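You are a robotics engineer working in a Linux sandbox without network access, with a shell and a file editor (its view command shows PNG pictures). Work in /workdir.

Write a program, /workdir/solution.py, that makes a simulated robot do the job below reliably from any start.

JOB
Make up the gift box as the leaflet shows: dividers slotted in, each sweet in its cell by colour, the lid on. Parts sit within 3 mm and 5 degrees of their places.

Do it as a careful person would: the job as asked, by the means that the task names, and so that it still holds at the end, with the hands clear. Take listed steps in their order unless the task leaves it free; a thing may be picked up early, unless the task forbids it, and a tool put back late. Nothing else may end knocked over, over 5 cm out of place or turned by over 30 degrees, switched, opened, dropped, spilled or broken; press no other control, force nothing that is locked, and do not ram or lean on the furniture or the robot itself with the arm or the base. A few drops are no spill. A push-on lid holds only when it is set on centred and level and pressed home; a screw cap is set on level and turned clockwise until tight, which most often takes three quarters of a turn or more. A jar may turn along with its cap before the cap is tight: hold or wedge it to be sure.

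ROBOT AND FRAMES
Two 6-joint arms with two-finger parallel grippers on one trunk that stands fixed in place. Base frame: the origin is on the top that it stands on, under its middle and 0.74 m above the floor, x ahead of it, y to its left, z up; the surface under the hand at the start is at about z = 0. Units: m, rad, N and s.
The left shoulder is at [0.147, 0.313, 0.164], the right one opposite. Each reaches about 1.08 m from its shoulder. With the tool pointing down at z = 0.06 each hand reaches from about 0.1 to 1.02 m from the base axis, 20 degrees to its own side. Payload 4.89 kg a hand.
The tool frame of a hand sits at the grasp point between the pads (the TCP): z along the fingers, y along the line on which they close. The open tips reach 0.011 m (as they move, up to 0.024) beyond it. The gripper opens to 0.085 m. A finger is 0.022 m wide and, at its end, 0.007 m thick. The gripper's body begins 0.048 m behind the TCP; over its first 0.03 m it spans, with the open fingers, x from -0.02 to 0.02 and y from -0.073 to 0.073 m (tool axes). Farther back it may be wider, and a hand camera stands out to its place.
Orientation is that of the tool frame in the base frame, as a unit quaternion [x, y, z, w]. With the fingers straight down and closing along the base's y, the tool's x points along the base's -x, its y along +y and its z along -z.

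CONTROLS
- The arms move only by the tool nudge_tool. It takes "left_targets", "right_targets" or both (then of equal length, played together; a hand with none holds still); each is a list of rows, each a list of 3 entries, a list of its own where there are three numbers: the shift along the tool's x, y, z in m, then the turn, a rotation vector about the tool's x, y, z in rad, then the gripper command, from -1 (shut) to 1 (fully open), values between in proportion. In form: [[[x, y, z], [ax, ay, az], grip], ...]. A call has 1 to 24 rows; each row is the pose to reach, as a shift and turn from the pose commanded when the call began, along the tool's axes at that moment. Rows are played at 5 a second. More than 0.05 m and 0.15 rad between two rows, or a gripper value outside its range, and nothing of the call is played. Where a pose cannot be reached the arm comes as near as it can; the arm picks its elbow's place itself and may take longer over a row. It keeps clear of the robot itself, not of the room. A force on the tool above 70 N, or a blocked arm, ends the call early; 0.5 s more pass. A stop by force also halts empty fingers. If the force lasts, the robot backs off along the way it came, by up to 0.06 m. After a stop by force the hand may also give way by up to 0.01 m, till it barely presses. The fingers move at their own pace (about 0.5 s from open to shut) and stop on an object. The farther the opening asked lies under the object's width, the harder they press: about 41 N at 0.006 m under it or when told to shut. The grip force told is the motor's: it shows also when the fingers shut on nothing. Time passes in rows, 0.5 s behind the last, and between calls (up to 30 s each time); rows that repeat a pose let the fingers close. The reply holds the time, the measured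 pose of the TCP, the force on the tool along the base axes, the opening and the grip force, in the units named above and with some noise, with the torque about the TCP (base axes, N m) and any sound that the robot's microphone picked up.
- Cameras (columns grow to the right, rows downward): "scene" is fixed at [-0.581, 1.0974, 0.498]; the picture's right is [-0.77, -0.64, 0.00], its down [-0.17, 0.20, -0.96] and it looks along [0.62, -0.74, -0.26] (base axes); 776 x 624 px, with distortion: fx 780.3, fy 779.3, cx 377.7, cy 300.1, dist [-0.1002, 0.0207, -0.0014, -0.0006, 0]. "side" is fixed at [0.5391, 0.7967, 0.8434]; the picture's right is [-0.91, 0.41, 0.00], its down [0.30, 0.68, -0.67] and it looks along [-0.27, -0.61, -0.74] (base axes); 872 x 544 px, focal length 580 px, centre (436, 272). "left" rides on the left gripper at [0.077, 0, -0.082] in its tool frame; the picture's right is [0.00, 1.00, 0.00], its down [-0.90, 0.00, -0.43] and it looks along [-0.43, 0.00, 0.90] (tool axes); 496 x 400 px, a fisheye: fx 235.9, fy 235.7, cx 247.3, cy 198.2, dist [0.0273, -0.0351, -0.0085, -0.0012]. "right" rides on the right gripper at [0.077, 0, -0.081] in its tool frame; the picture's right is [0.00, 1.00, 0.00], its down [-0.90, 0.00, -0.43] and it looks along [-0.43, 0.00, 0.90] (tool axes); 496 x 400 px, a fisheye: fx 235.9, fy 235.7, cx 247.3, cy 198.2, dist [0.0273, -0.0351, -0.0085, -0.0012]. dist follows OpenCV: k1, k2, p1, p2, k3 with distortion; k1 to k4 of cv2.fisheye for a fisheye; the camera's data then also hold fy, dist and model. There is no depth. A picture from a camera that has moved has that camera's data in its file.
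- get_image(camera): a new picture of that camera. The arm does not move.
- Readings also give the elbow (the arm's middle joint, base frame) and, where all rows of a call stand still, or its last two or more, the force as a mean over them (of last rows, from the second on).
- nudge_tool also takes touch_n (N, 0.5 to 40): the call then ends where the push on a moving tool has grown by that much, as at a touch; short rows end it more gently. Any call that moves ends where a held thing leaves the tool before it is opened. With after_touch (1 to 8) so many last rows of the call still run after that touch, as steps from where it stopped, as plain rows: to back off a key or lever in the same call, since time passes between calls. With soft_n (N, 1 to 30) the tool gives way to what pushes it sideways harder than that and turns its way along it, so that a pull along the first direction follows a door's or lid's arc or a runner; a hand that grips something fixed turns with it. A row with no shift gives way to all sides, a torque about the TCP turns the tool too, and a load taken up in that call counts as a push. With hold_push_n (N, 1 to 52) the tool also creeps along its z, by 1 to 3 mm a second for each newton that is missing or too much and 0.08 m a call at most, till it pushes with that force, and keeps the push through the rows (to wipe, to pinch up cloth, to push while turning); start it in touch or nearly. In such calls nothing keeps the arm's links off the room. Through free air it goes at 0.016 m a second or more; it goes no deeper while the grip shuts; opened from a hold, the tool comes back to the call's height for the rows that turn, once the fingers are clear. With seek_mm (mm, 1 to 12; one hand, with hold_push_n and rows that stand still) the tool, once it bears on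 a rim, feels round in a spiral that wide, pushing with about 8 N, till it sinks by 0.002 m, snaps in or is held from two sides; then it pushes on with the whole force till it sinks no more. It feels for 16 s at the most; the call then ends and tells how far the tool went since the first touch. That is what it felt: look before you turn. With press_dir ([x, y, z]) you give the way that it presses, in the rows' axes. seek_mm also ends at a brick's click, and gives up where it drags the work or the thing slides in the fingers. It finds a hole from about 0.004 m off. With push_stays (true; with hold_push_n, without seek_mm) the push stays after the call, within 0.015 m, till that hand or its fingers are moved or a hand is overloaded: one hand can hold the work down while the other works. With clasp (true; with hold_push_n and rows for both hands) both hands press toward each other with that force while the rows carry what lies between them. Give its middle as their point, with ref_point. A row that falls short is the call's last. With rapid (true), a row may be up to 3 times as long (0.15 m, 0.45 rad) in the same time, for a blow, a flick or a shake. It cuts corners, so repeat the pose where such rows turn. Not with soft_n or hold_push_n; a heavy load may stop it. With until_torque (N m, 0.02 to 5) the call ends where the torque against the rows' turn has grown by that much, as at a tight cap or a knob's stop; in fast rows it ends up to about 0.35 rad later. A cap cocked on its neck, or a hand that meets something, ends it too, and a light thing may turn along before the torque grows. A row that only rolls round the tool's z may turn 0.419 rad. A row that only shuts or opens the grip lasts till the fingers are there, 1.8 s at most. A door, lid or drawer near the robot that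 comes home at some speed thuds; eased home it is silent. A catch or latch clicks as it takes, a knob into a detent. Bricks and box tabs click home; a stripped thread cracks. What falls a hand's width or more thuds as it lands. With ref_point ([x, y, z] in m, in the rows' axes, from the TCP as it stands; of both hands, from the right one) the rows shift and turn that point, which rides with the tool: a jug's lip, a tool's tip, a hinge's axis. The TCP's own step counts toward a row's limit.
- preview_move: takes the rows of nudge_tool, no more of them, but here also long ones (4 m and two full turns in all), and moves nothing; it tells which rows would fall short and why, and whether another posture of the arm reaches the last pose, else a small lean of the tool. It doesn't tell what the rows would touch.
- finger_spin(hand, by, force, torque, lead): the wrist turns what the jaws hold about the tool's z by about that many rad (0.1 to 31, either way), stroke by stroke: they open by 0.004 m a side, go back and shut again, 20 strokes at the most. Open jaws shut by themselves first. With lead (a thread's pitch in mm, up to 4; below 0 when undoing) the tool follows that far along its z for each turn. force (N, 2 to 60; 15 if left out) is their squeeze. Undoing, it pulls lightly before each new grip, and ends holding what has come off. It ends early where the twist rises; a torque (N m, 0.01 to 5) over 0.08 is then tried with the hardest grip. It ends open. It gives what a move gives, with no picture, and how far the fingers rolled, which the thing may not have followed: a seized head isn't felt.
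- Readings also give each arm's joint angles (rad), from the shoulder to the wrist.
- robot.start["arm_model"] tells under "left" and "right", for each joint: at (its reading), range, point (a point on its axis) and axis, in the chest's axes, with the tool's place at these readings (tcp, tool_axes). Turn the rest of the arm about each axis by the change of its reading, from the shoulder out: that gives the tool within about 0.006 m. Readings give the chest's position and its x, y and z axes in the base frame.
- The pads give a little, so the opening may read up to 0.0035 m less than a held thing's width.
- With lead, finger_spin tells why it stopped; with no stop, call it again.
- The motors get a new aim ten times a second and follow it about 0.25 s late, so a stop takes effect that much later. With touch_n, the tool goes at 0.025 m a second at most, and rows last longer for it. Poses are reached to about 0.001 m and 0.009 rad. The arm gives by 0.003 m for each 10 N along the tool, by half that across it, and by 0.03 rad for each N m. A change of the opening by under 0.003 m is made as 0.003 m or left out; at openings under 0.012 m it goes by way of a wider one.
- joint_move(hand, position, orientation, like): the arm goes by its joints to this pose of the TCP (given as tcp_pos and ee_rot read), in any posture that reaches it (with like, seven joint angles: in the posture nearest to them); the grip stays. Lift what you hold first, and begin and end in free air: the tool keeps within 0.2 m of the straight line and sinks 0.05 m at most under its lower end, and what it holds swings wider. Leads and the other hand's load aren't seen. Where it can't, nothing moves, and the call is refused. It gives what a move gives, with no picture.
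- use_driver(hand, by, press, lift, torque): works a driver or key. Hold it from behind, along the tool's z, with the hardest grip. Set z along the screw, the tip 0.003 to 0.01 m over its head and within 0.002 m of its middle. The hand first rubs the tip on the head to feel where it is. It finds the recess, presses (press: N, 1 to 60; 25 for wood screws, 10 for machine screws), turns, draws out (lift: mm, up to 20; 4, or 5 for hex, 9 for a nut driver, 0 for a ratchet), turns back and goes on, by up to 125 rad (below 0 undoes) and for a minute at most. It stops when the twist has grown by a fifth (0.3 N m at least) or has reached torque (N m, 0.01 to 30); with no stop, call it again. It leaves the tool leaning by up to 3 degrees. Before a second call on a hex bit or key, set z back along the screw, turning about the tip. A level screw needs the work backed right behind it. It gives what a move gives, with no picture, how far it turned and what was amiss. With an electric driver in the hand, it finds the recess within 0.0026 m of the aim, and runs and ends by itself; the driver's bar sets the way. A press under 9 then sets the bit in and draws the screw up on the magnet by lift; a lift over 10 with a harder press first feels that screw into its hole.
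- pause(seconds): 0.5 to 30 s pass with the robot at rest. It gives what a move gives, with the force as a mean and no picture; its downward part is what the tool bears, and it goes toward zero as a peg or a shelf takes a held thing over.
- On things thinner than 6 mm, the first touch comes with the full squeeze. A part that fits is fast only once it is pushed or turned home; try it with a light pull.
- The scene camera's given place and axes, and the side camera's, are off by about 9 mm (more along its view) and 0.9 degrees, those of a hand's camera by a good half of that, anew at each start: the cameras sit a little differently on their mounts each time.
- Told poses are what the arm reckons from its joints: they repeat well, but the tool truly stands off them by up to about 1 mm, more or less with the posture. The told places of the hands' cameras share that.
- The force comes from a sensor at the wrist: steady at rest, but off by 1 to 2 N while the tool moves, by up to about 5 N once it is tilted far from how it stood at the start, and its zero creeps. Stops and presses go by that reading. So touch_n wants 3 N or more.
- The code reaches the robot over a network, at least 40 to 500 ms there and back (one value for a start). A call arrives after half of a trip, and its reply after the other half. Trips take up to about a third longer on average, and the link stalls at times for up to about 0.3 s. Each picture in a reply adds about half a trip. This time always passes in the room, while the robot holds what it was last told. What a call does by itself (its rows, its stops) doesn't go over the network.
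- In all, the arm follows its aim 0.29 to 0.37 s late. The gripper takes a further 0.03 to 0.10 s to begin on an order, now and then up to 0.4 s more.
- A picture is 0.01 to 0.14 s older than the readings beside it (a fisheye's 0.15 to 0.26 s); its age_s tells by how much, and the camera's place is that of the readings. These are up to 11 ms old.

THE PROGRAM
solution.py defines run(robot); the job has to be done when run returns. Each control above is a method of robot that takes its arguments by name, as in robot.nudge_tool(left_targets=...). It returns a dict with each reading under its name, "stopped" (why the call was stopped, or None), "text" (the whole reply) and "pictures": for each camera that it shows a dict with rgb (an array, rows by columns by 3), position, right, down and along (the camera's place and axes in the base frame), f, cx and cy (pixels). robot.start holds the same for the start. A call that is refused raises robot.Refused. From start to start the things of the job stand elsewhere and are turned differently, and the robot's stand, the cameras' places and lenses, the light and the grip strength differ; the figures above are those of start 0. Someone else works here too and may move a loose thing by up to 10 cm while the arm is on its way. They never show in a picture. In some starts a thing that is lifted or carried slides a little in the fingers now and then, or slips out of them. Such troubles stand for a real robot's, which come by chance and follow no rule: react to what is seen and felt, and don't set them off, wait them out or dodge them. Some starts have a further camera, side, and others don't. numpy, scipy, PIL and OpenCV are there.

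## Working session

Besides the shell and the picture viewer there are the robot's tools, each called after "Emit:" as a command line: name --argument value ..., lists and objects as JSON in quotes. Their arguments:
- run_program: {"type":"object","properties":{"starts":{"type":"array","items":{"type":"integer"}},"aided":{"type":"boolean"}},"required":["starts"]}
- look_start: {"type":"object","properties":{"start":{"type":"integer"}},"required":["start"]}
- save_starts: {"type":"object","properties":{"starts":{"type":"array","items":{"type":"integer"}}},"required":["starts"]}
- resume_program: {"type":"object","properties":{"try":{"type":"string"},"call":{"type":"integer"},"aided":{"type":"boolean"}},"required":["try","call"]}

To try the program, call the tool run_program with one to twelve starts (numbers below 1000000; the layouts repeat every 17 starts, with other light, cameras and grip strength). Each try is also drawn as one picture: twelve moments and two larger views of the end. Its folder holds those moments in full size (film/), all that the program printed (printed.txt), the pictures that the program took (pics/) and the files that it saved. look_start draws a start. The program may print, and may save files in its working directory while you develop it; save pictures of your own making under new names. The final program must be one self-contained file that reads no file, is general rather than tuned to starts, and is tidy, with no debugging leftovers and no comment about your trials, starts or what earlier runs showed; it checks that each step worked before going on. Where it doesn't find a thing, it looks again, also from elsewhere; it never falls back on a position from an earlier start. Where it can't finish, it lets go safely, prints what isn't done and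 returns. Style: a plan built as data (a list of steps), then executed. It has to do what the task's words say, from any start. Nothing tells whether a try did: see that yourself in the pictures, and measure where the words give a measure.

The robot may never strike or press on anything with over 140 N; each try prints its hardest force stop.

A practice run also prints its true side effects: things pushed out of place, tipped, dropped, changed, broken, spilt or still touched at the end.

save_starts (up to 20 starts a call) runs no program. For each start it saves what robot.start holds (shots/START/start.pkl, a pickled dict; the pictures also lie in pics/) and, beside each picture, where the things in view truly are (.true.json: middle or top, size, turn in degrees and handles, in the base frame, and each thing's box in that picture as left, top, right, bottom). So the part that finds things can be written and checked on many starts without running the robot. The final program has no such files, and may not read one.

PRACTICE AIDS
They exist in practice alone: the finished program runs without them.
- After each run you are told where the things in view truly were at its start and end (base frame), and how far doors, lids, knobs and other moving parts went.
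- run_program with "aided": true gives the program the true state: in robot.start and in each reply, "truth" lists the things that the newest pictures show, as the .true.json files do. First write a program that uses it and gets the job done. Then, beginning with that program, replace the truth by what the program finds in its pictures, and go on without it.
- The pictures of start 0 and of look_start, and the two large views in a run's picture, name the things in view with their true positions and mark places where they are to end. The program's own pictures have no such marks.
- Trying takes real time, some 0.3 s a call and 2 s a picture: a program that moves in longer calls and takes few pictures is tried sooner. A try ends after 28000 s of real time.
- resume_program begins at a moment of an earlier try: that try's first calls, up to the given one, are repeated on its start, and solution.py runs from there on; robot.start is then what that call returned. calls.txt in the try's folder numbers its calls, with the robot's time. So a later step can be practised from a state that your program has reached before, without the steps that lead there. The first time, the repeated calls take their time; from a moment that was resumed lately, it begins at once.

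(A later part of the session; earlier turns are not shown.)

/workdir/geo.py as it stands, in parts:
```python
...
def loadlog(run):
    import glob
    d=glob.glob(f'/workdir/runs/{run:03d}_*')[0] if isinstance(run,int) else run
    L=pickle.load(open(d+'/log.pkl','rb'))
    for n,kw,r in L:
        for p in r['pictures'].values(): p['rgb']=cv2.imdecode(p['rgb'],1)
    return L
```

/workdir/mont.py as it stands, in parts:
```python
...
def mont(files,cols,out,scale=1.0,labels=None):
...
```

```bash
cd /workdir && cat src/c_box.py src/m_hand.py exp.py logwrap.py build.sh geo.py mont.py
```

```text
# ---------------------------------------------------------------- the box

def box_outline(with_floor):
    segments = []
    for axis in (0, 1):
        along, length, groove = np.eye(3)[1 - axis], BOX_INNER[1 - axis] - 0.005, GROOVE[1 - axis]
        for out in (np.eye(3)[axis], -np.eye(3)[axis]):
            outer, inner = out * BOX_HALF[axis], out * BOX_INNER[axis]
            rim, floor = BOX_RIM * UP, BOX_FLOOR * UP
            segments.append((outer + rim - length * along, outer + rim + length * along, -out, UP))
            for a, b in ((-length, -groove - 0.006), (0.006 - groove, groove - 0.006), (groove + 0.006, length)):
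                segments.append((inner + rim + a * along, inner + rim + b * along, out, -out))
                if with_floor:
                    segments.append((inner + floor + a * along, inner + floor + b * along, -out, -out))
    return Outline(segments)


EMPTY_BOX = box_outline(True)
BOX_TOP = box_outline(False)


# ---------------------------------------------------------------- the hands

FULL_OPENING = 0.085


class Trouble(Exception):
    """A step did not go as it should."""


class Hand:
    def __init__(self, robot, side):
        self.robot, self.side = robot, side
        self.sign = 1 if side == "left" else -1
        self.base = np.array(robot.start["arm_model"][side]["point"][0]) * [1, 1, 0]
        self.asked_opening = FULL_OPENING
        self._read(robot.start)
        self.camera = Camera(robot.start["pictures"][side], self.tool)

    def _read(self, reply):
        def reading(name):
            return np.array(reply[f"{self.side}_{name}"], float)

        self.tool = Frame(reading("tcp_pos"), Rotation.from_quat(reading("ee_rot")).as_matrix())
        self.force, self.torque = reading("wrist_force"), reading("torque")
        self.opening, self.squeeze = float(reading("width")), float(reading("grip_force"))
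        self.stopped = reply["stopped"]
        joints = reading("joint angles")
        closing, fingers = self.tool.rot[:, 1], self.tool.rot[:, 2]
        rough = self.sign * (joints[6] - joints[0])
        yaw = rough + wrap(np.arctan2(-closing[0], closing[1]) - rough)
        self.pose = Pose(self.tool.pos, yaw, np.arctan2(fingers @ heading(yaw), -fingers[2]))

    def neutral_yaw(self, pos):
        """The yaw at which the last joint stands in the middle of its range."""
        x, y = (np.asarray(pos) - self.base)[:2]
        return np.arctan2(y, x) + self.sign * np.arcsin(min(1.0, 0.134 / np.hypot(x, y)))

    def easy_yaw(self, pos, yaw, period=np.pi):
        neutral = self.neutral_yaw(pos)
        return neutral + wrap(yaw - neutral, period)

    def _row(self, frame, origin):
        grip = float(np.clip(2 * self.asked_opening / FULL_OPENING - 1, -1, 1))
        step = origin.inverse() @ frame
        return [step.pos.tolist(), turn_vector(step.rot).tolist(), grip]

    def _play(self, rows, **options):
        reply = self.robot.nudge_tool(**{self.side + "_targets": rows}, **options)
        self._read(reply)
        return reply

    def _path(self, poses, stride, swing):
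        path, last = [], self.pose
        for pose in poses:
            turned = abs(pose.yaw - last.yaw) + abs(pose.lean - last.lean)
            count = max(1, int(np.ceil(max(np.linalg.norm(pose.pos - last.pos) / stride, turned / swing))))
            for t in np.arange(1, count + 1) / count:
                path.append(Pose(last.pos + t * (pose.pos - last.pos), last.yaw + t * (pose.yaw - last.yaw),
                                 last.lean + t * (pose.lean - last.lean)))
            last = pose
        return path

    def go(self, *poses, stride=0.03, **options):
        """Moves through the poses on straight lines. False if the move was stopped."""
        path, origin = self._path(poses, stride, 0.11), self.tool
        while path:
            part, path = path[:22], path[22:]
            rows = [self._row(pose.frame, origin) for pose in part]
            self._play(rows + rows[-1:] * (not path), **options)
            if self.stopped:
                return False
            origin = part[-1].frame
        return True

    def nudge(self, steps, **options):
        """Plays shifts (base axes, from where the tool stands) without turning the tool."""
        rows = [self._row(Frame(self.tool.pos + step, self.tool.rot), self.tool) for step in steps]
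        self._play(rows, **options)
        return not self.stopped

    def set_opening(self, opening):
        self.asked_opening = opening
        self.nudge([np.zeros(3)] * 3)

    def rest(self):
        """Waits, so that the force is read as a mean at rest."""
        self._read(self.robot.pause(seconds=0.5))
        return self.force

    def look(self):
        picture = self.robot.get_image(camera=self.side)["pictures"][self.side]
        return View(picture, self.camera, self.tool.pos, self.opening)

def run(robot):
    np.set_printoptions(precision=4,suppress=True,linewidth=200)
    T = {}
    for t in robot.start['truth']: T.setdefault(t['name'].split()[0], []).append(t)
    R = Hand(robot,'right'); L = Hand(robot,'left')
    L.go(Pose(np.array([0.45,0.55,0.32]),0))
    b=T['wooden'][0]; box=Frame.flat(*b['centre'][:2],np.radians(b['yaw']))
    y0=R.easy_yaw(box.pos,box.yaw,np.pi/2); vs=[]
    R.go(Pose(box.pos+0.28*UP,0))
    for dy,z,lean in [(0,0.2,-0.4),(-1,0.09,0),(0,0.09,0),(1,0.12,-0.3)]:
        R.go(Pose(box.pos+z*UP,y0+dy*np.pi/2,lean)); vs.append(R.look())
    f=fit_outline(vs,EMPTY_BOX,box,reaches=(12,8,4,2.5,2,1.5),calibrate=True); R.camera.calibrated=True
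    box=f.frame; print(f,R.camera.mount.pos)
    def st(tag): print(tag,R.tool.pos,round(R.pose.yaw,4),round(R.pose.lean,4),'F',R.force,'T',R.torque,R.opening,R.squeeze,R.stopped)
    # finger length
    R.go(Pose(box.pos+0.06*UP,y0)); R.set_opening(0)
    R.go(Pose(box.pos+0.036*UP,y0)); R.rest(); st('above')
    for k in range(9):
        R.nudge([-0.001*UP]*3); st('tip')
        if R.force[2]>6: break
    R.go(Pose(box.pos+0.1*UP,y0))
    for kind,i,sg in (('long',1,1),('long',0,-1),('short',1,1),('short',0,-1)):
        d=T[kind][i]; c=np.array(d['centre']); c[2]=0; yw=R.easy_yaw(c,np.radians(d['yaw']))
        R.asked_opening=0.024
        R.go(Pose(c+0.1*UP,yw)); R.look()
        R.go(Pose(c+0.065*UP,yw)); R.look()
        R.go(Pose(c+0.04*UP,yw),stride=0.01); st('at'); R.look()
        R.set_opening(0); st('grip'); R.look()
        R.go(Pose(c+0.095*UP,yw),stride=0.01); st('lift'); R.look()
        if kind=='long': p=box.to_world([0,sg*GROOVE[1],0]); yw=R.easy_yaw(p,box.yaw)
        else: p=box.to_world([sg*GROOVE[0],0,0]); yw=R.easy_yaw(p,box.yaw+np.pi/2)
        R.go(Pose(p+0.095*UP,yw)); R.go(Pose(p+0.081*UP,yw),stride=0.01); v=R.look()
        f=fit_outline([v],BOX_TOP,box); print(f.frame.pos-box.pos,f.frame.yaw-box.yaw,f.support,f.count); box=f.frame
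        R.rest(); F0=R.force; st('hover'); print('err',box.rot.T@(R.tool.pos-p),R.pose.yaw-yw)
        side=heading(yw+np.pi/2)
        for k in range(70):
            R.nudge([-0.001*UP]*3); st('down')
            if R.force[2]-F0[2]>3.5:
                if R.tool.pos[2]<0.042: break
                R.look()
                R.nudge([side*a*0.001 for a in (0.5,1,1.5,1,.5,0,-.5,-1,-1.5,-1,-.5,0,0,0)]); st('dither')
                if R.force[2]-F0[2]>8: break
            elif 0.054<R.tool.pos[2]<0.074 or 0.042<R.tool.pos[2]<0.048: R.nudge([-0.002*UP,-0.004*UP,-0.004*UP])
        R.look()
        R.set_opening(0.02); st('open')
        R.go(R.pose.at_height(0.1),stride=0.015); R.look()

# ---- development logging ----
import pickle as _pk, traceback as _tb
class _Log:
    def __init__(s, robot):
        s._r = robot; s.log = []; s.Refused = robot.Refused; s.n = 0
        s.start = robot.start; s._add('start', {}, robot.start)
    def _add(s, name, kw, r):
        q = {k: v for k, v in r.items() if k != 'pictures'}
        q['pictures'] = {c: dict(p, rgb=cv2.imencode('.png', p['rgb'])[1]) for c, p in r.get('pictures', {}).items() if c in ('left', 'right') or name != 'start'}
        s.log.append((name, kw, q))
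    def __getattr__(s, name):
        f = getattr(s._r, name)
        def g(**kw):
            s.n += 1
            try: r = f(**kw)
            except s.Refused as e:
                print('REFUSED', name, e); raise
            s._add(name, kw, r)
            return r
        return g
_run = run
def run(robot):
    global LOG
    LOG = _Log(robot)
    try: _run(LOG)
    finally: _pk.dump(LOG.log, open('log.pkl', 'wb'))
#!/bin/bash
# build.sh MAIN : library + MAIN + logging
cd /workdir; cat src/[a-m]_*.py > lib.py; cat lib.py $1 logwrap.py > solution.py; python3 -m py_compile solution.py
import numpy as np, cv2, pickle
from scipy.spatial.transform import Rotation as Rot
def load(f):
    p=pickle.load(open(f,'rb'))
    return list(p['pictures'].values())[0]
def proj(pic,P):
    Rm=np.array([pic['right'],pic['down'],pic['along']]); q=(P-pic['position'])@Rm.T
    r=np.hypot(q[...,0],q[...,1]); th=np.arctan2(r,q[...,2]); k=pic['dist']; t2=th*th
    d=th*(1+t2*(k[0]+t2*(k[1]+t2*(k[2]+t2*k[3]))))/np.maximum(r,1e-9)
    return np.stack([pic['f']*q[...,0]*d+pic['cx'],pic['fy']*q[...,1]*d+pic['cy']],-1)
def rect(pic,c,yaw,z,hx,hy,res):
    xs=np.arange(-hx,hx,res); ys=np.arange(hy,-hy,-res); X,Y=np.meshgrid(xs,ys)
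    cs,sn=np.cos(yaw),np.sin(yaw)
    P=np.stack([c[0]+cs*X-sn*Y,c[1]+sn*X+cs*Y,np.full_like(X,z)],-1)
    uv=proj(pic,P).astype(np.float32)
    return cv2.remap(pic['rgb'][...,::-1],uv[...,0],uv[...,1],cv2.INTER_CUBIC)
def loadlog(run):
    import glob
    d=glob.glob(f'/workdir/runs/{run:03d}_*')[0] if isinstance(run,int) else run
    L=pickle.load(open(d+'/log.pkl','rb'))
    for n,kw,r in L:
        for p in r['pictures'].values(): p['rgb']=cv2.imdecode(p['rgb'],1)
    return L
import sys,cv2,numpy as np
def mont(files,cols,out,scale=1.0,labels=None):
    ims=[cv2.imread(f) if isinstance(f,str) else f for f in files]
    h=max(i.shape[0] for i in ims); w=max(i.shape[1] for i in ims)
    rows=(len(ims)+cols-1)//cols
    M=np.zeros((rows*h,cols*w,3),np.uint8)
    for k,i in enumerate(ims):
        r,c=divmod(k,cols); M[r*h:r*h+i.shape[0],c*w:c*w+i.shape[1]]=i
        if labels: cv2.putText(M,str(labels[k]),(c*w+3,r*h+18),0,0.6,(0,255,0),2)
    if scale!=1: M=cv2.resize(M,None,fx=scale,fy=scale,interpolation=cv2.INTER_AREA if scale<1 else cv2.INTER_CUBIC)
    cv2.imwrite(out,M)
if __name__=='__main__':
    mont(sys.argv[4:],int(sys.argv[1]),sys.argv[3],float(sys.argv[2]),[f.split('/')[-1] for f in sys.argv[4:]])
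```

Emit:
run_program --starts '[0]' --aided true

```text
start 0: the program ran to its end; ended at 303 s after 219 calls; force stops 0; side effects: none; picture: runs/008_start0/film.png
truly, at the start (base frame, m): wooden gift box middle [0.345, 0.048, 0.023], turned 8.0 degrees; long divider middle [0.138, -0.176, 0.02], turned -95.0 degrees; short divider middle [0.206, -0.181, 0.02], turned -95.0 degrees; long divider middle [0.172, -0.178, 0.02], turned -95.0 degrees; short divider middle [0.24, -0.184, 0.02], turned -95.0 degrees; pink mochi sweet middle [0.45, 0.407, 0.02], turned -90.0 degrees; green mochi sweet middle [0.376, 0.48, 0.02], turned -53.0 degrees; purple mochi sweet middle [0.303, 0.332, 0.02], turned -16.0 degrees; white mochi sweet middle [0.376, 0.406, 0.02], turned 21.0 degrees; yellow mochi sweet middle [0.302, 0.48, 0.02], turned 58.0 degrees; white mochi sweet middle [0.451, 0.333, 0.02], turned 95.0 degrees; purple mochi sweet middle [0.377, 0.332, 0.02], turned 132.0 degrees; green mochi sweet middle [0.302, 0.406, 0.02], turned 169.0 degrees; pink mochi sweet middle [0.45, 0.481, 0.02], turned -154.0 degrees; clear lid middle [0.48, -0.245, 0.016], turned 9.0 degrees; gift box leaflet middle [0.625, 0.159, 0.133], turned -89.0 degrees
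truly, at the end (base frame, m): wooden gift box middle [0.346, 0.047, 0.023], turned 9.0 degrees; long divider middle [0.35, 0.017, 0.018], turned -171.0 degrees; short divider middle [0.311, 0.042, 0.018], turned -81.0 degrees; long divider middle [0.341, 0.078, 0.018], turned -171.0 degrees; short divider middle [0.38, 0.053, 0.018], turned -81.0 degrees; pink mochi sweet middle [0.45, 0.407, 0.02], turned -90.0 degrees; green mochi sweet middle [0.376, 0.48, 0.02], turned -53.0 degrees; purple mochi sweet middle [0.303, 0.332, 0.02], turned -16.0 degrees; white mochi sweet middle [0.376, 0.406, 0.02], turned 21.0 degrees; yellow mochi sweet middle [0.302, 0.48, 0.02], turned 58.0 degrees; white mochi sweet middle [0.451, 0.333, 0.02], turned 95.0 degrees; purple mochi sweet middle [0.377, 0.332, 0.02], turned 132.0 degrees; green mochi sweet middle [0.302, 0.406, 0.02], turned 169.0 degrees; pink mochi sweet middle [0.45, 0.481, 0.02], turned -154.0 degrees; clear lid middle [0.48, -0.245, 0.016], turned 9.0 degrees; divider holder middle [0.189, -0.18, 0.009], turned -95.0 degrees
.6 0.7 0.8] T [-0.18  0.1  -0.01] 0.004 36.9 None
down [0.3109 0.0424 0.077 ] 1.7265 0.0015 F [0.5 1.3 1.4] T [-0.26  0.08 -0.01] 0.004 37.0 None
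down [0.3108 0.0425 0.0766] 1.7265 -0.0041 F [0.4 1.8 3. ] T [-0.39  0.09 -0.01] 0.004 37.2 None
down [0.3108 0.0427 0.0761] 1.7265 -0.0085 F [-0.1  2.6  4.6] T [-0.54  0.04 -0.01] 0.004 36.4 None
dither [0.3111 0.0425 0.0757] 1.7265 -0.0069 F [0.  1.7 2.8] T [-0.39  0.09 -0.06] 0.004 37.2 None
down [0.3112 0.0426 0.0751] 1.7265 -0.0085 F [-0.4  2.   4.2] T [-0.45  0.03 -0.07] 0.004 36.9 None
dither [0.3111 0.0427 0.0731] 1.7265 0.0028 F [ 1.9  0.7 -0.3] T [-0.08  0.09  0.  ] 0.004 37.1 None
down [0.3108 0.0427 0.072 ] 1.7265 0.0015 F [ 1.4  1.1 -0.2] T [-0.13  0.18  0.02] 0.004 37.0 None
down [0.3109 0.0424 0.0675] 1.7265 0.0015 F [ 0.3  0.3 -0.4] T [0.   0.03 0.03] 0.004 37.0 None
down [0.311  0.0426 0.0624] 1.7265 0.0015 F [ 1.1  0.7 -0.2] T [-0.07  0.14  0.02] 0.004 36.9 None
down [0.3109 0.0425 0.057 ] 1.7265 0.0015 F [ 1.3  1.4 -0.1] T [-0.18  0.16  0.02] 0.004 37.0 None
down [0.3108 0.0425 0.0521] 1.7265 0.0015 F [ 0.8  1.  -0.5] T [-0.13  0.12  0.  ] 0.004 36.4 None
down [0.3109 0.0427 0.0508] 1.7265 0.0015 F [ 0.9  0.5 -0.3] T [-0.05  0.14  0.01] 0.004 37.4 None
down [0.3109 0.0423 0.0499] 1.7265 0.0015 F [ 1.1  1.1 -0.4] T [-0.15  0.15 -0.01] 0.004 37.7 None
down [0.3109 0.0424 0.0499] 1.7265 0.0015 F [ 1.2  0.8 -0.3] T [-0.11  0.18  0.  ] 0.004 37.2 None
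down [0.3108 0.0426 0.0489] 1.7265 0.0015 F [ 1.2  0.6 -0.2] T [-0.08  0.18  0.01] 0.004 36.7 None
down [0.3109 0.0426 0.048 ] 1.7265 0.0015 F [ 1.3  0.4 -0.3] T [-0.04  0.17  0.02] 0.004 36.7 None
down [0.3112 0.0427 0.0467] 1.7265 0.0015 F [ 1.5  0.8 -0.5] T [-0.11  0.19  0.03] 0.004 37.3 None
down [0.311  0.0428 0.0416] 1.7265 0.0015 F [ 1.1  0.7 -0.5] T [-0.08  0.15  0.01] 0.004 37.0 None
down [0.311  0.043  0.0406] 1.7265 0.0015 F [ 1.3  0.6 -0.7] T [-0.07  0.17  0.01] 0.004 37.5 None
down [0.3108 0.043  0.0395] 1.7265 0.0015 F [ 0.3  0.3 -0.3] T [-0.03  0.03  0.01] 0.004 37.1 None
down [0.3108 0.043  0.039 ] 1.728 0.0059 F [0.3 1.3 0.6] T [-0.05  0.04  0.02] 0.004 37.0 None
down [0.3108 0.043  0.0388] 1.728 0.0087 F [0.6 0.7 2. ] T [0.05 0.09 0.03] 0.004 36.6 None
down [0.3108 0.0427 0.0382] 1.728 0.0128 F [1.5 0.8 3.2] T [0.27 0.1  0.  ] 0.004 37.4 None
down [0.3112 0.0426 0.0381] 1.7293 0.0143 F [-1.6  0.3  7.5] T [0.32 0.16 0.05] 0.004 37.0 None
open [0.3112 0.0423 0.0381] 1.7293 0.0143 F [ 0.6  0.3 -0.5] T [-0.02  0.08  0.01] 0.0201 0.1 None
```

```bash
cd /workdir && cat runs/008_start0/printed.txt | cut -c1-150
```

```text
Fit(frame=Frame(pos=array([0.3447, 0.0485, 0.    ]), rot=array([[ 0.9894, -0.1449,  0.    ],
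       [ 0.1449,  0.9894,  0.    ],
       [ 0.    ,  0.    ,  1.    ]])), support=0.948971820258949, count=1246) [ 0.0753 -0.0032 -0.0838]
above [0.3444 0.0487 0.0367] 0.1401 0.004 F [ 0.3  0.1 -0.1] T [0.01 0.04 0.02] 0.0 32.5 None
tip [0.3442 0.0489 0.0355] 0.1401 0.004 F [ 0.  -0.1  0.1] T [0.06 0.   0.02] 0.0 32.7 None
tip [0.3447 0.0488 0.0346] 0.1401 0.004 F [ 0.3  0.  -0.3] T [0.04 0.05 0.02] 0.0 32.8 None
tip [0.3443 0.0489 0.0333] 0.1401 0.004 F [0.2 0.5 0.4] T [-0.04  0.02  0.02] 0.0 33.2 None
tip [0.3443 0.0489 0.0324] 0.1401 0.004 F [0.6 0.3 0.1] T [-0.04  0.09  0.02] 0.0 33.2 None
tip [0.3441 0.0488 0.0314] 0.1401 0.004 F [0.9 0.4 0.1] T [-0.03  0.14  0.03] 0.0 32.3 None
tip [0.3445 0.0487 0.0304] 0.1401 0.004 F [0.8 0.6 0.4] T [-0.05  0.11  0.01] 0.0 33.2 None
tip [0.3446 0.0488 0.0301] 0.1401 0.004 F [0.9 0.2 2.4] T [0.   0.11 0.02] 0.0 31.2 None
tip [0.3446 0.0488 0.0301] 0.1401 0.004 F [0.4 0.4 3.4] T [-0.03  0.08  0.  ] 0.0 30.8 None
tip [0.3446 0.0488 0.0301] 0.1401 0.002 F [ 0.1 -0.2  5.9] T [-0.07  0.14  0.01] 0.0 30.6 None
at [ 0.1726 -0.1775  0.0403] 1.4845 -0.0016 F [0.1 0.6 0.1] T [-0.08  0.01  0.  ] 0.0239 0.1 None
grip [ 0.1725 -0.1776  0.0402] 1.4845 0.0058 F [0.1 0.6 0.4] T [-0.05  0.01 -0.01] 0.004 37.6 None
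lift [ 0.1723 -0.1777  0.0953] 1.4845 -0.0016 F [0.4 0.8 0. ] T [-0.09  0.05  0.01] 0.004 37.3 None
[0.0004 0.     0.    ] 0.0004143534977686658 0.9954545454545455 219
hover [0.3396 0.0794 0.0814] 0.1442 -0.0017 F [ 0.9  1.  -0.6] T [-0.1   0.12  0.02] 0.004 37.3 None
err [-0.0005  0.0003  0.0814] -0.0012175770936274644
down [0.3393 0.0793 0.0801] 0.1442 -0.0017 F [0.8 0.9 0.1] T [-0.09  0.1   0.02] 0.004 37.3 None
down [0.3391 0.0792 0.0794] 0.1442 -0.0017 F [ 0.5  0.8 -0.1] T [-0.1   0.05  0.02] 0.004 37.1 None
down [0.3394 0.0793 0.0781] 0.1442 -0.0017 F [ 0.1  0.6 -0.4] T [-0.05  0.01  0.03] 0.004 37.3 None
down [0.3395 0.0793 0.0774] 0.1442 0.0003 F [0.8 0.4 0.3] T [-0.06  0.03 -0.02] 0.004 37.1 None
down [0.3394 0.0792 0.077 ] 0.1442 0.0003 F [0.3 0.  2.3] T [-0.07  0.02 -0.04] 0.004 37.1 None
down [0.3398 0.0791 0.0758] 0.1442 -0.0098 F [1.2 1.3 2.7] T [-0.12  0.23 -0.03] 0.004 37.4 None
down [0.3401 0.0793 0.075 ] 0.1442 -0.0098 F [1.5 1.3 3.2] T [-0.16  0.3  -0.01] 0.004 37.0 None
dither [0.3402 0.079  0.0739] 0.1422 -0.0017 F [ 0.5 -0.3  0.1] T [-0.04  0.02  0.01] 0.004 37.4 None
down [0.3401 0.0791 0.0728] 0.1422 -0.0017 F [0.  0.4 0. ] T [-0.04 -0.01  0.01] 0.004 37.5 None
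down [0.3402 0.0789 0.0682] 0.1422 -0.0017 F [ 0.6  0.4 -0.3] T [-0.02  0.08  0.01] 0.004 36.8 None
down [0.34   0.0792 0.0627] 0.1422 -0.0017 F [0.3 0.6 0.1] T [-0.07  0.02 -0.01] 0.004 36.9 None
down [0.34   0.0792 0.0576] 0.1422 -0.0017 F [0.4 0.3 0.5] T [-0.02  0.05  0.01] 0.004 37.4 None
down [0.3398 0.0792 0.0537] 0.1422 -0.0017 F [0.4 0.2 0.2] T [-0.01  0.05  0.02] 0.004 37.1 None
down [0.3398 0.0791 0.0526] 0.1422 -0.0017 F [ 1.1 -0.1  0.3] T [0.01 0.14 0.03] 0.004 37.4 None
down [0.3399 0.0791 0.0516] 0.1422 -0.0017 F [1.2 0.1 0.5] T [-0.02  0.16  0.04] 0.004 37.5 None
down [0.3397 0.0792 0.0503] 0.1422 -0.0017 F [1.1 0.3 0.1] T [-0.03  0.14  0.04] 0.004 37.2 None
down [0.34   0.0791 0.0494] 0.1422 -0.0017 F [1.2 0.5 0. ] T [-0.05  0.14  0.02] 0.004 36.9 None
down [0.3399 0.0792 0.0482] 0.1422 -0.0017 F [0.8 1.1 0.1] T [-0.14  0.1   0.02] 0.004 37.3 None
down [0.3397 0.0791 0.0472] 0.1422 -0.0017 F [0.6 0.3 0.2] T [-0.03  0.07  0.03] 0.004 37.3 None
down [0.3397 0.0791 0.0421] 0.1422 -0.0017 F [ 1.1  0.4 -0.2] T [-0.02  0.12  0.02] 0.004 37.5 None
down [0.3401 0.0794 0.0382] 0.1442 0.0043 F [0.5 0.6 2.5] T [-0.06 -0.1   0.01] 0.004 37.4 None
down [0.3402 0.0795 0.0381] 0.1442 0.0043 F [0.1 0.1 5.6] T [-0.11 -0.09  0.02] 0.004 37.0 None
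open [0.3402 0.0794 0.0381] 0.1442 0.0043 F [1.4 0.7 0.3] T [-0.09  0.17  0.01] 0.0201 0.0 None
at [ 0.1378 -0.176   0.039 ] 1.4817 -0.0039 F [1.3 0.3 0.7] T [-0.03  0.16  0.  ] 0.0239 0.0 None
grip [ 0.1378 -0.1761  0.039 ] 1.4817 -0.0039 F [1.4 0.1 0.8] T [0.   0.17 0.01] 0.004 37.3 None
lift [ 0.1379 -0.1758  0.0952] 1.4902 -0.0015 F [ 0.5  0.4 -0.5] T [-0.05  0.07  0.01] 0.004 37.2 None
[-0.0012 -0.0004  0.    ] 0.005148089807075956 1.0 220
hover [0.3494 0.0174 0.0813] 0.1482 0.0063 F [0.2 0.5 0. ] T [-0.05  0.01 -0.01] 0.004 36.9 None
err [-0.0003 -0.0004  0.0813] 0.0023733762232635014
down [0.3494 0.0179 0.0802] 0.1482 0.0063 F [0.4 0.7 0.2] T [-0.07  0.05 -0.01] 0.004 37.1 None
down [0.3494 0.0175 0.0792] 0.1482 0.0063 F [0.1 0.6 0.2] T [-0.06  0.    0.01] 0.004 36.8 None
down [0.3495 0.0177 0.078 ] 0.1482 0.0063 F [0.4 0.7 0.2] T [-0.05  0.04  0.  ] 0.004 37.1 None
down [0.3493 0.0176 0.0771] 0.1482 0.0063 F [0.4 0.8 0.5] T [-0.08  0.1  -0.01] 0.004 37.5 None
down [0.3493 0.0176 0.0766] 0.1482 0.0083 F [0.  0.7 1.9] T [-0.06 -0.05 -0.01] 0.004 37.6 None
down [0.349  0.0176 0.0763] 0.1482 0.0103 F [-0.4  0.4  2.6] T [-0.03 -0.12 -0.01] 0.004 37.3 None
down [0.349  0.0176 0.0759] 0.1482 0.0163 F [-0.8  0.3  4.1] T [-0.03 -0.13 -0.02] 0.004 36.7 None
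dither [0.3491 0.0174 0.0741] 0.1462 0.0003 F [0.1 0.  0.2] T [-0.03 -0.02  0.03] 0.004 37.7 None
down [0.3492 0.0174 0.0729] 0.1462 0.0003 F [0.4 0.2 0. ] T [-0.03  0.05  0.01] 0.004 37.2 None
down [0.3491 0.0174 0.0686] 0.1462 0.0003 F [0.4 0.2 0.6] T [0.   0.05 0.01] 0.004 37.0 None
down [0.349  0.0172 0.0632] 0.1462 0.0003 F [0.9 1.3 0.1] T [-0.18  0.11  0.04] 0.004 37.0 None
down [0.3491 0.0173 0.0581] 0.1462 0.0003 F [0.3 1.1 0.2] T [-0.14  0.02  0.04] 0.004 37.0 None
down [0.349  0.0176 0.0541] 0.1462 0.0003 F [ 0.8  0.3 -0.2] T [-0.03  0.1   0.04] 0.004 37.6 None
down [0.349  0.0172 0.0483] 0.1462 0.0003 F [0.8 0.4 0.2] T [-0.06  0.1   0.03] 0.004 37.6 None
down [0.3491 0.0174 0.0475] 0.1462 0.0003 F [1.  0.3 0.6] T [-0.02  0.13  0.03] 0.004 37.6 None
down [0.3492 0.0176 0.0417] 0.1462 0.0003 F [0.7 0.4 0.5] T [-0.03  0.06  0.03] 0.004 36.6 None
down [0.3493 0.0177 0.0408] 0.1462 0.0003 F [ 0.4  0.9 -0.5] T [-0.11  0.06  0.01] 0.004 37.2 None
down [0.3491 0.0177 0.0398] 0.1462 0.0003 F [0.8 0.6 0.4] T [-0.07  0.11  0.02] 0.004 37.6 None
down [0.3491 0.0177 0.0398] 0.1462 0.0003 F [0.7 0.5 0. ] T [-0.06  0.11  0.03] 0.004 37.3 None
down [0.3491 0.0177 0.0386] 0.1462 -0.0055 F [0.5 1.  2.6] T [-0.18  0.22  0.04] 0.004 37.3 None
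down [0.3491 0.0177 0.0386] 0.1462 -0.0055 F [0.4 0.8 3.8] T [-0.16  0.23  0.04] 0.004 37.5 None
open [0.349  0.0176 0.0374] 0.1462 0.0043 F [0.3 0.8 0.7] T [-0.09  0.05  0.01] 0.0201 0.2 None
at [ 0.2405 -0.1838  0.04  ] 1.4802 -0.0055 F [0.8 0.6 0.5] T [-0.09  0.1   0.02] 0.0239 0.1 None
grip [ 0.2404 -0.1839  0.04  ] 1.4802 -0.0055 F [0.9 0.4 0.6] T [-0.04  0.11  0.02] 0.004 37.0 None
lift [ 0.2395 -0.184   0.0951] 1.4802 -0.0001 F [ 0.6  1.1 -0.1] T [-0.12  0.07  0.  ] 0.004 37.1 None
[ 0.0012 -0.0004  0.    ] 0.003987610006244258 0.9955357142857143 223
hover [0.3789 0.0532 0.0813] 1.7209 0.0002 F [0.7 0.6 0. ] T [-0.07  0.1   0.02] 0.004 36.9 None
err [ 0.0003 -0.0003  0.0813] -0.0008868714887328988
down [0.3791 0.0533 0.08  ] 1.7209 0.0002 F [ 0.6  0.9 -0.1] T [-0.1   0.08  0.  ] 0.004 36.9 None
down [0.3791 0.0533 0.08  ] 1.7209 0.0002 F [ 0.6  0.7 -0.1] T [-0.09  0.09  0.  ] 0.004 36.9 None
down [0.3792 0.0532 0.0789] 1.7209 0.0002 F [0.7 0.8 0.1] T [-0.1   0.09  0.  ] 0.004 36.9 None
down [0.379  0.0535 0.0779] 1.7209 0.0002 F [ 0.4  0.6 -0.4] T [-0.06  0.04  0.  ] 0.004 37.1 None
down [0.3794 0.0534 0.0771] 1.7237 -0.0011 F [0.9 0.6 0.3] T [-0.09  0.07  0.05] 0.004 36.9 None
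down [0.3795 0.0532 0.0763] 1.7209 0.0017 F [1.3 1.  0.7] T [ 0.02  0.05 -0.01] 0.004 36.8 None
down [0.3793 0.053  0.0753] 1.7194 0.0045 F [1.2 0.4 1.8] T [ 0.12  0.08 -0.05] 0.004 37.1 None
down [0.3792 0.0533 0.0732] 1.7209 0.0002 F [0.2 0.7 0.3] T [-0.06 -0.02  0.01] 0.004 37.2 None
down [0.3792 0.0532 0.0691] 1.7209 0.0002 F [1.  0.9 0.7] T [-0.12  0.11  0.01] 0.004 37.2 None
down [0.3792 0.0533 0.0637] 1.7209 0.0002 F [0.  0.9 0.2] T [-0.11 -0.01  0.04] 0.004 36.8 None
down [0.3793 0.0533 0.0584] 1.7209 0.0002 F [ 1.1  1.  -0.2] T [-0.11  0.15  0.02] 0.004 37.3 None
down [0.3793 0.0531 0.0531] 1.7209 0.0002 F [0.9 0.1 0.3] T [0.   0.1  0.01] 0.004 36.9 None
down [0.3791 0.0531 0.0521] 1.7209 0.0002 F [0.9 0.6 0.3] T [-0.05  0.13  0.01] 0.004 37.6 None
down [0.3794 0.0532 0.0511] 1.7209 0.0002 F [ 1.3  0.4 -0.5] T [-0.02  0.17  0.02] 0.004 37.3 None
down [0.3793 0.0531 0.05  ] 1.7209 0.0002 F [0.7 0.7 0.4] T [-0.09  0.08  0.01] 0.004 37.3 None
down [0.3793 0.0531 0.0501] 1.7209 0.0002 F [0.6 0.5 0.3] T [-0.05  0.08  0.01] 0.004 37.5 None
down [0.3793 0.0532 0.049 ] 1.7209 0.0002 F [0.7 0.5 0.6] T [-0.05  0.08  0.02] 0.004 37.0 None
down [0.3794 0.0533 0.048 ] 1.7209 0.0002 F [0.5 0.4 0.5] T [-0.04  0.06  0.02] 0.004 37.2 None
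down [0.3793 0.0532 0.047 ] 1.7209 0.0002 F [0.6 0.6 0.3] T [-0.07  0.07  0.  ] 0.004 37.3 None
down [0.3793 0.053  0.0414] 1.7209 0.0002 F [ 1.3 -0.2  0.4] T [0.07 0.15 0.01] 0.004 37.4 None
down [0.3793 0.0534 0.0405] 1.7209 0.0002 F [ 1.4  0.  -0.2] T [0.02 0.18 0.02] 0.004 37.3 None
down [0.3792 0.0531 0.0394] 1.7209 0.0002 F [ 0.8  0.1 -0.4] T [0.01 0.09 0.03] 0.004 36.9 None
down [0.3791 0.0532 0.0384] 1.7209 0.0002 F [ 0.9  0.4 -0.2] T [-0.02  0.11  0.01] 0.004 37.1 None
down [0.3791 0.0532 0.0379] 1.7209 -0.0054 F [1.1 0.8 2.2] T [-0.18  0.12 -0.01] 0.004 37.5 None
down [0.3792 0.0533 0.0379] 1.7209 -0.0054 F [0.6 0.4 3. ] T [-0.16  0.07 -0.01] 0.004 37.1 None
down [0.3793 0.0533 0.0379] 1.7209 -0.0054 F [0.2 0.  5.7] T [-0.2   0.12 -0.01] 0.004 37.0 None
open [0.3793 0.0533 0.0379] 1.7209 -0.0054 F [1.1 0.  0.1] T [ 0.02  0.15 -0.01] 0.0201 0.0 None
at [ 0.206  -0.1806  0.0404] 1.4802 0.0043 F [ 0.6  0.1 -0.2] T [0.03 0.09 0.  ] 0.0239 0.1 None
grip [ 0.206  -0.1806  0.0404] 1.4802 0.0043 F [0.7 0.1 0. ] T [0.03 0.11 0.01] 0.004 37.2 None
lift [ 0.2057 -0.1807  0.0948] 1.4802 -0.0043 F [ 1.3  0.2 -0.4] T [-0.02  0.15  0.  ] 0.004 37.3 None
[-0.0003  0.0005  0.    ] 0.0005907950373395809 0.9955555555555555 224
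hover [0.311  0.0424 0.0814] 1.7293 -0.0002 F [1.4 0.2 0. ] T [-0.01  0.17  0.01] 0.004 36.8 None
err [ 0.0004 -0.      0.0814] 0.003585603005272997
down [0.311  0.0425 0.0802] 1.7293 -0.0002 F [ 1.4  0.6 -0.3] T [-0.06  0.17  0.  ] 0.004 37.8 None
down [0.3109 0.0423 0.0792] 1.7293 -0.0002 F [ 1.4  0.8 -0.2] T [-0.09  0.19  0.  ] 0.004 36.7 None
down [0.3112 0.0425 0.0781] 1.7293 -0.0002 F [0.8 0.7 0.1] T [-0.1   0.1   0.01] 0.004 37.2 None
down [0.3109 0.0424 0.0772] 1.728 -0.0017 F [0.6 0.7 0.8] T [-0.18  0.1  -0.01] 0.004 36.9 None
down [0.3109 0.0424 0.077 ] 1.7265 0.0015 F [0.5 1.3 1.4] T [-0.26  0.08 -0.01] 0.004 37.0 None
down [0.3108 0.0425 0.0766] 1.7265 -0.0041 F [0.4 1.8 3. ] T [-0.39  0.09 -0.01] 0.004 37.2 None
down [0.3108 0.0427 0.0761] 1.7265 -0.0085 F [-0.1  2.6  4.6] T [-0.54  0.04 -0.01] 0.004 36.4 None
dither [0.3111 0.0425 0.0757] 1.7265 -0.0069 F [0.  1.7 2.8] T [-0.39  0.09 -0.06] 0.004 37.2 None
down [0.3112 0.0426 0.0751] 1.7265 -0.0085 F [-0.4  2.   4.2] T [-0.45  0.03 -0.07] 0.004 36.9 None
dither [0.3111 0.0427 0.0731] 1.7265 0.0028 F [ 1.9  0.7 -0.3] T [-0.08  0.09  0.  ] 0.004 37.1 None
down [0.3108 0.0427 0.072 ] 1.7265 0.0015 F [ 1.4  1.1 -0.2] T [-0.13  0.18  0.02] 0.004 37.0 None
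down [0.3109 0.0424 0.0675] 1.7265 0.0015 F [ 0.3  0.3 -0.4] T [0.   0.03 0.03] 0.004 37.0 None
down [0.311  0.0426 0.0624] 1.7265 0.0015 F [ 1.1  0.7 -0.2] T [-0.07  0.14  0.02] 0.004 36.9 None
down [0.3109 0.0425 0.057 ] 1.7265 0.0015 F [ 1.3  1.4 -0.1] T [-0.18  0.16  0.02] 0.004 37.0 None
down [0.3108 0.0425 0.0521] 1.7265 0.0015 F [ 0.8  1.  -0.5] T [-0.13  0.12  0.  ] 0.004 36.4 None
down [0.3109 0.0427 0.0508] 1.7265 0.0015 F [ 0.9  0.5 -0.3] T [-0.05  0.14  0.01] 0.004 37.4 None
down [0.3109 0.0423 0.0499] 1.7265 0.0015 F [ 1.1  1.1 -0.4] T [-0.15  0.15 -0.01] 0.004 37.7 None
down [0.3109 0.0424 0.0499] 1.7265 0.0015 F [ 1.2  0.8 -0.3] T [-0.11  0.18  0.  ] 0.004 37.2 None
down [0.3108 0.0426 0.0489] 1.7265 0.0015 F [ 1.2  0.6 -0.2] T [-0.08  0.18  0.01] 0.004 36.7 None
down [0.3109 0.0426 0.048 ] 1.7265 0.0015 F [ 1.3  0.4 -0.3] T [-0.04  0.17  0.02] 0.004 36.7 None
down [0.3112 0.0427 0.0467] 1.7265 0.0015 F [ 1.5  0.8 -0.5] T [-0.11  0.19  0.03] 0.004 37.3 None
down [0.311  0.0428 0.0416] 1.7265 0.0015 F [ 1.1  0.7 -0.5] T [-0.08  0.15  0.01] 0.004 37.0 None
down [0.311  0.043  0.0406] 1.7265 0.0015 F [ 1.3  0.6 -0.7] T [-0.07  0.17  0.01] 0.004 37.5 None
down [0.3108 0.043  0.0395] 1.7265 0.0015 F [ 0.3  0.3 -0.3] T [-0.03  0.03  0.01] 0.004 37.1 None
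down [0.3108 0.043  0.039 ] 1.728 0.0059 F [0.3 1.3 0.6] T [-0.05  0.04  0.02] 0.004 37.0 None
down [0.3108 0.043  0.0388] 1.728 0.0087 F [0.6 0.7 2. ] T [0.05 0.09 0.03] 0.004 36.6 None
down [0.3108 0.0427 0.0382] 1.728 0.0128 F [1.5 0.8 3.2] T [0.27 0.1  0.  ] 0.004 37.4 None
down [0.3112 0.0426 0.0381] 1.7293 0.0143 F [-1.6  0.3  7.5] T [0.32 0.16 0.05] 0.004 37.0 None
open [0.3112 0.0423 0.0381] 1.7293 0.0143 F [ 0.6  0.3 -0.5] T [-0.02  0.08  0.01] 0.0201 0.1 None
```

View /workdir/runs/008_start0/film.png

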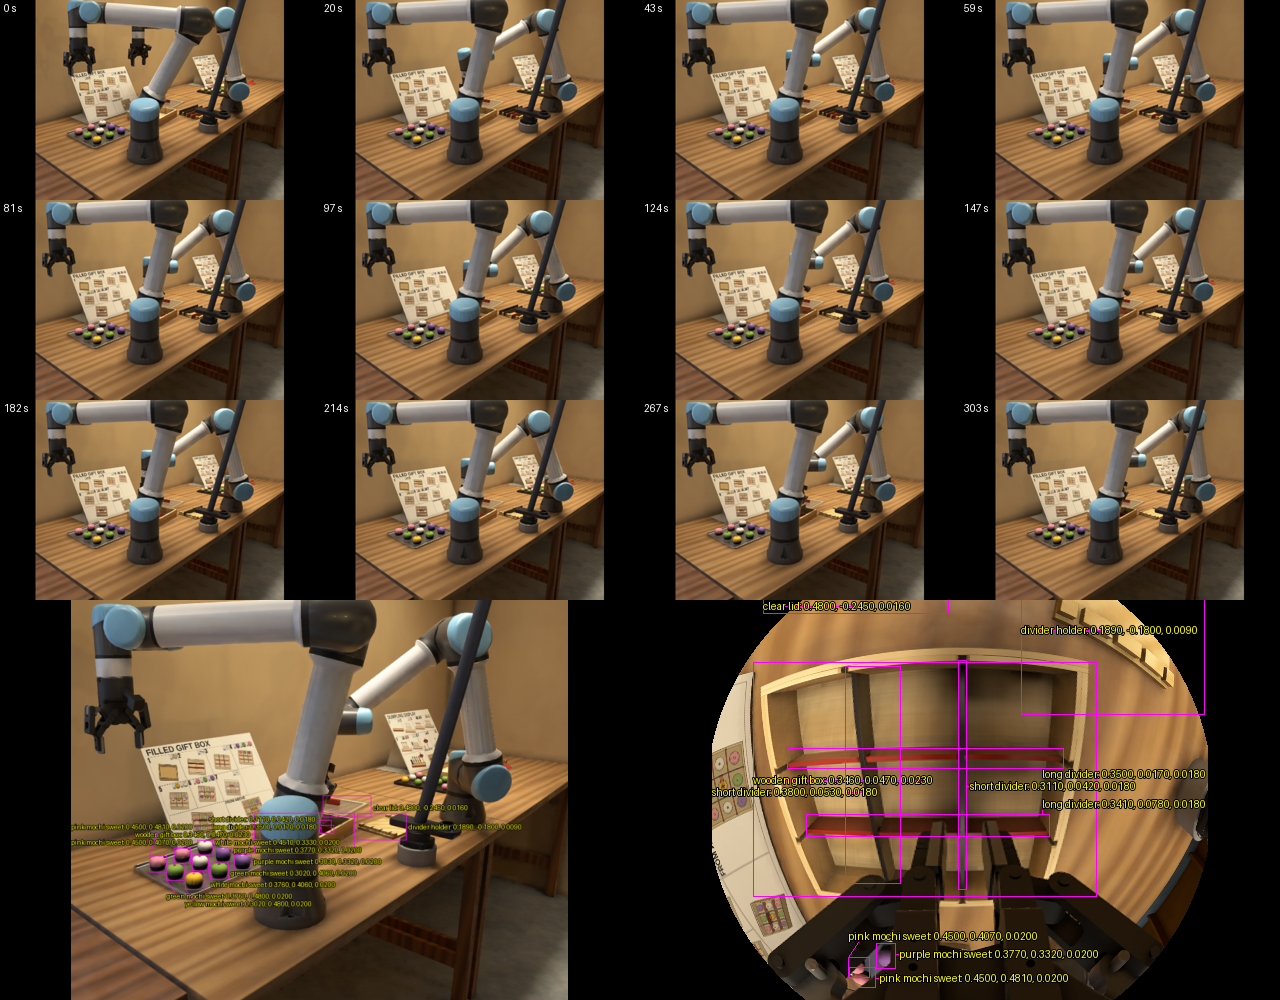

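```bash
cd /workdir && cat > t.py <<'E'
from geo import *; from mont import mont
L=loadlog(8)
ims=[];lab=[]
for i,(n,kw,r) in enumerate(L):
    if n=='get_image': ims.append(r['pictures']['right']['rgb'][...,::-1].copy()); lab.append(i)
print(lab)
mont(ims[4:12],4,'v/a.png',1,lab[4:12])
mont(ims[22:30],4,'v/b.png',1,lab[22:30])
E
python3 t.py
```

```text
[4, 6, 8, 10, 26, 28, 30, 32, 34, 37, 46, 68, 71, 73, 75, 77, 79, 81, 84, 93, 114, 117, 119, 121, 123, 125, 127, 130, 163, 166, 168, 170, 172, 174, 176, 179, 188, 191, 216, 219]
```

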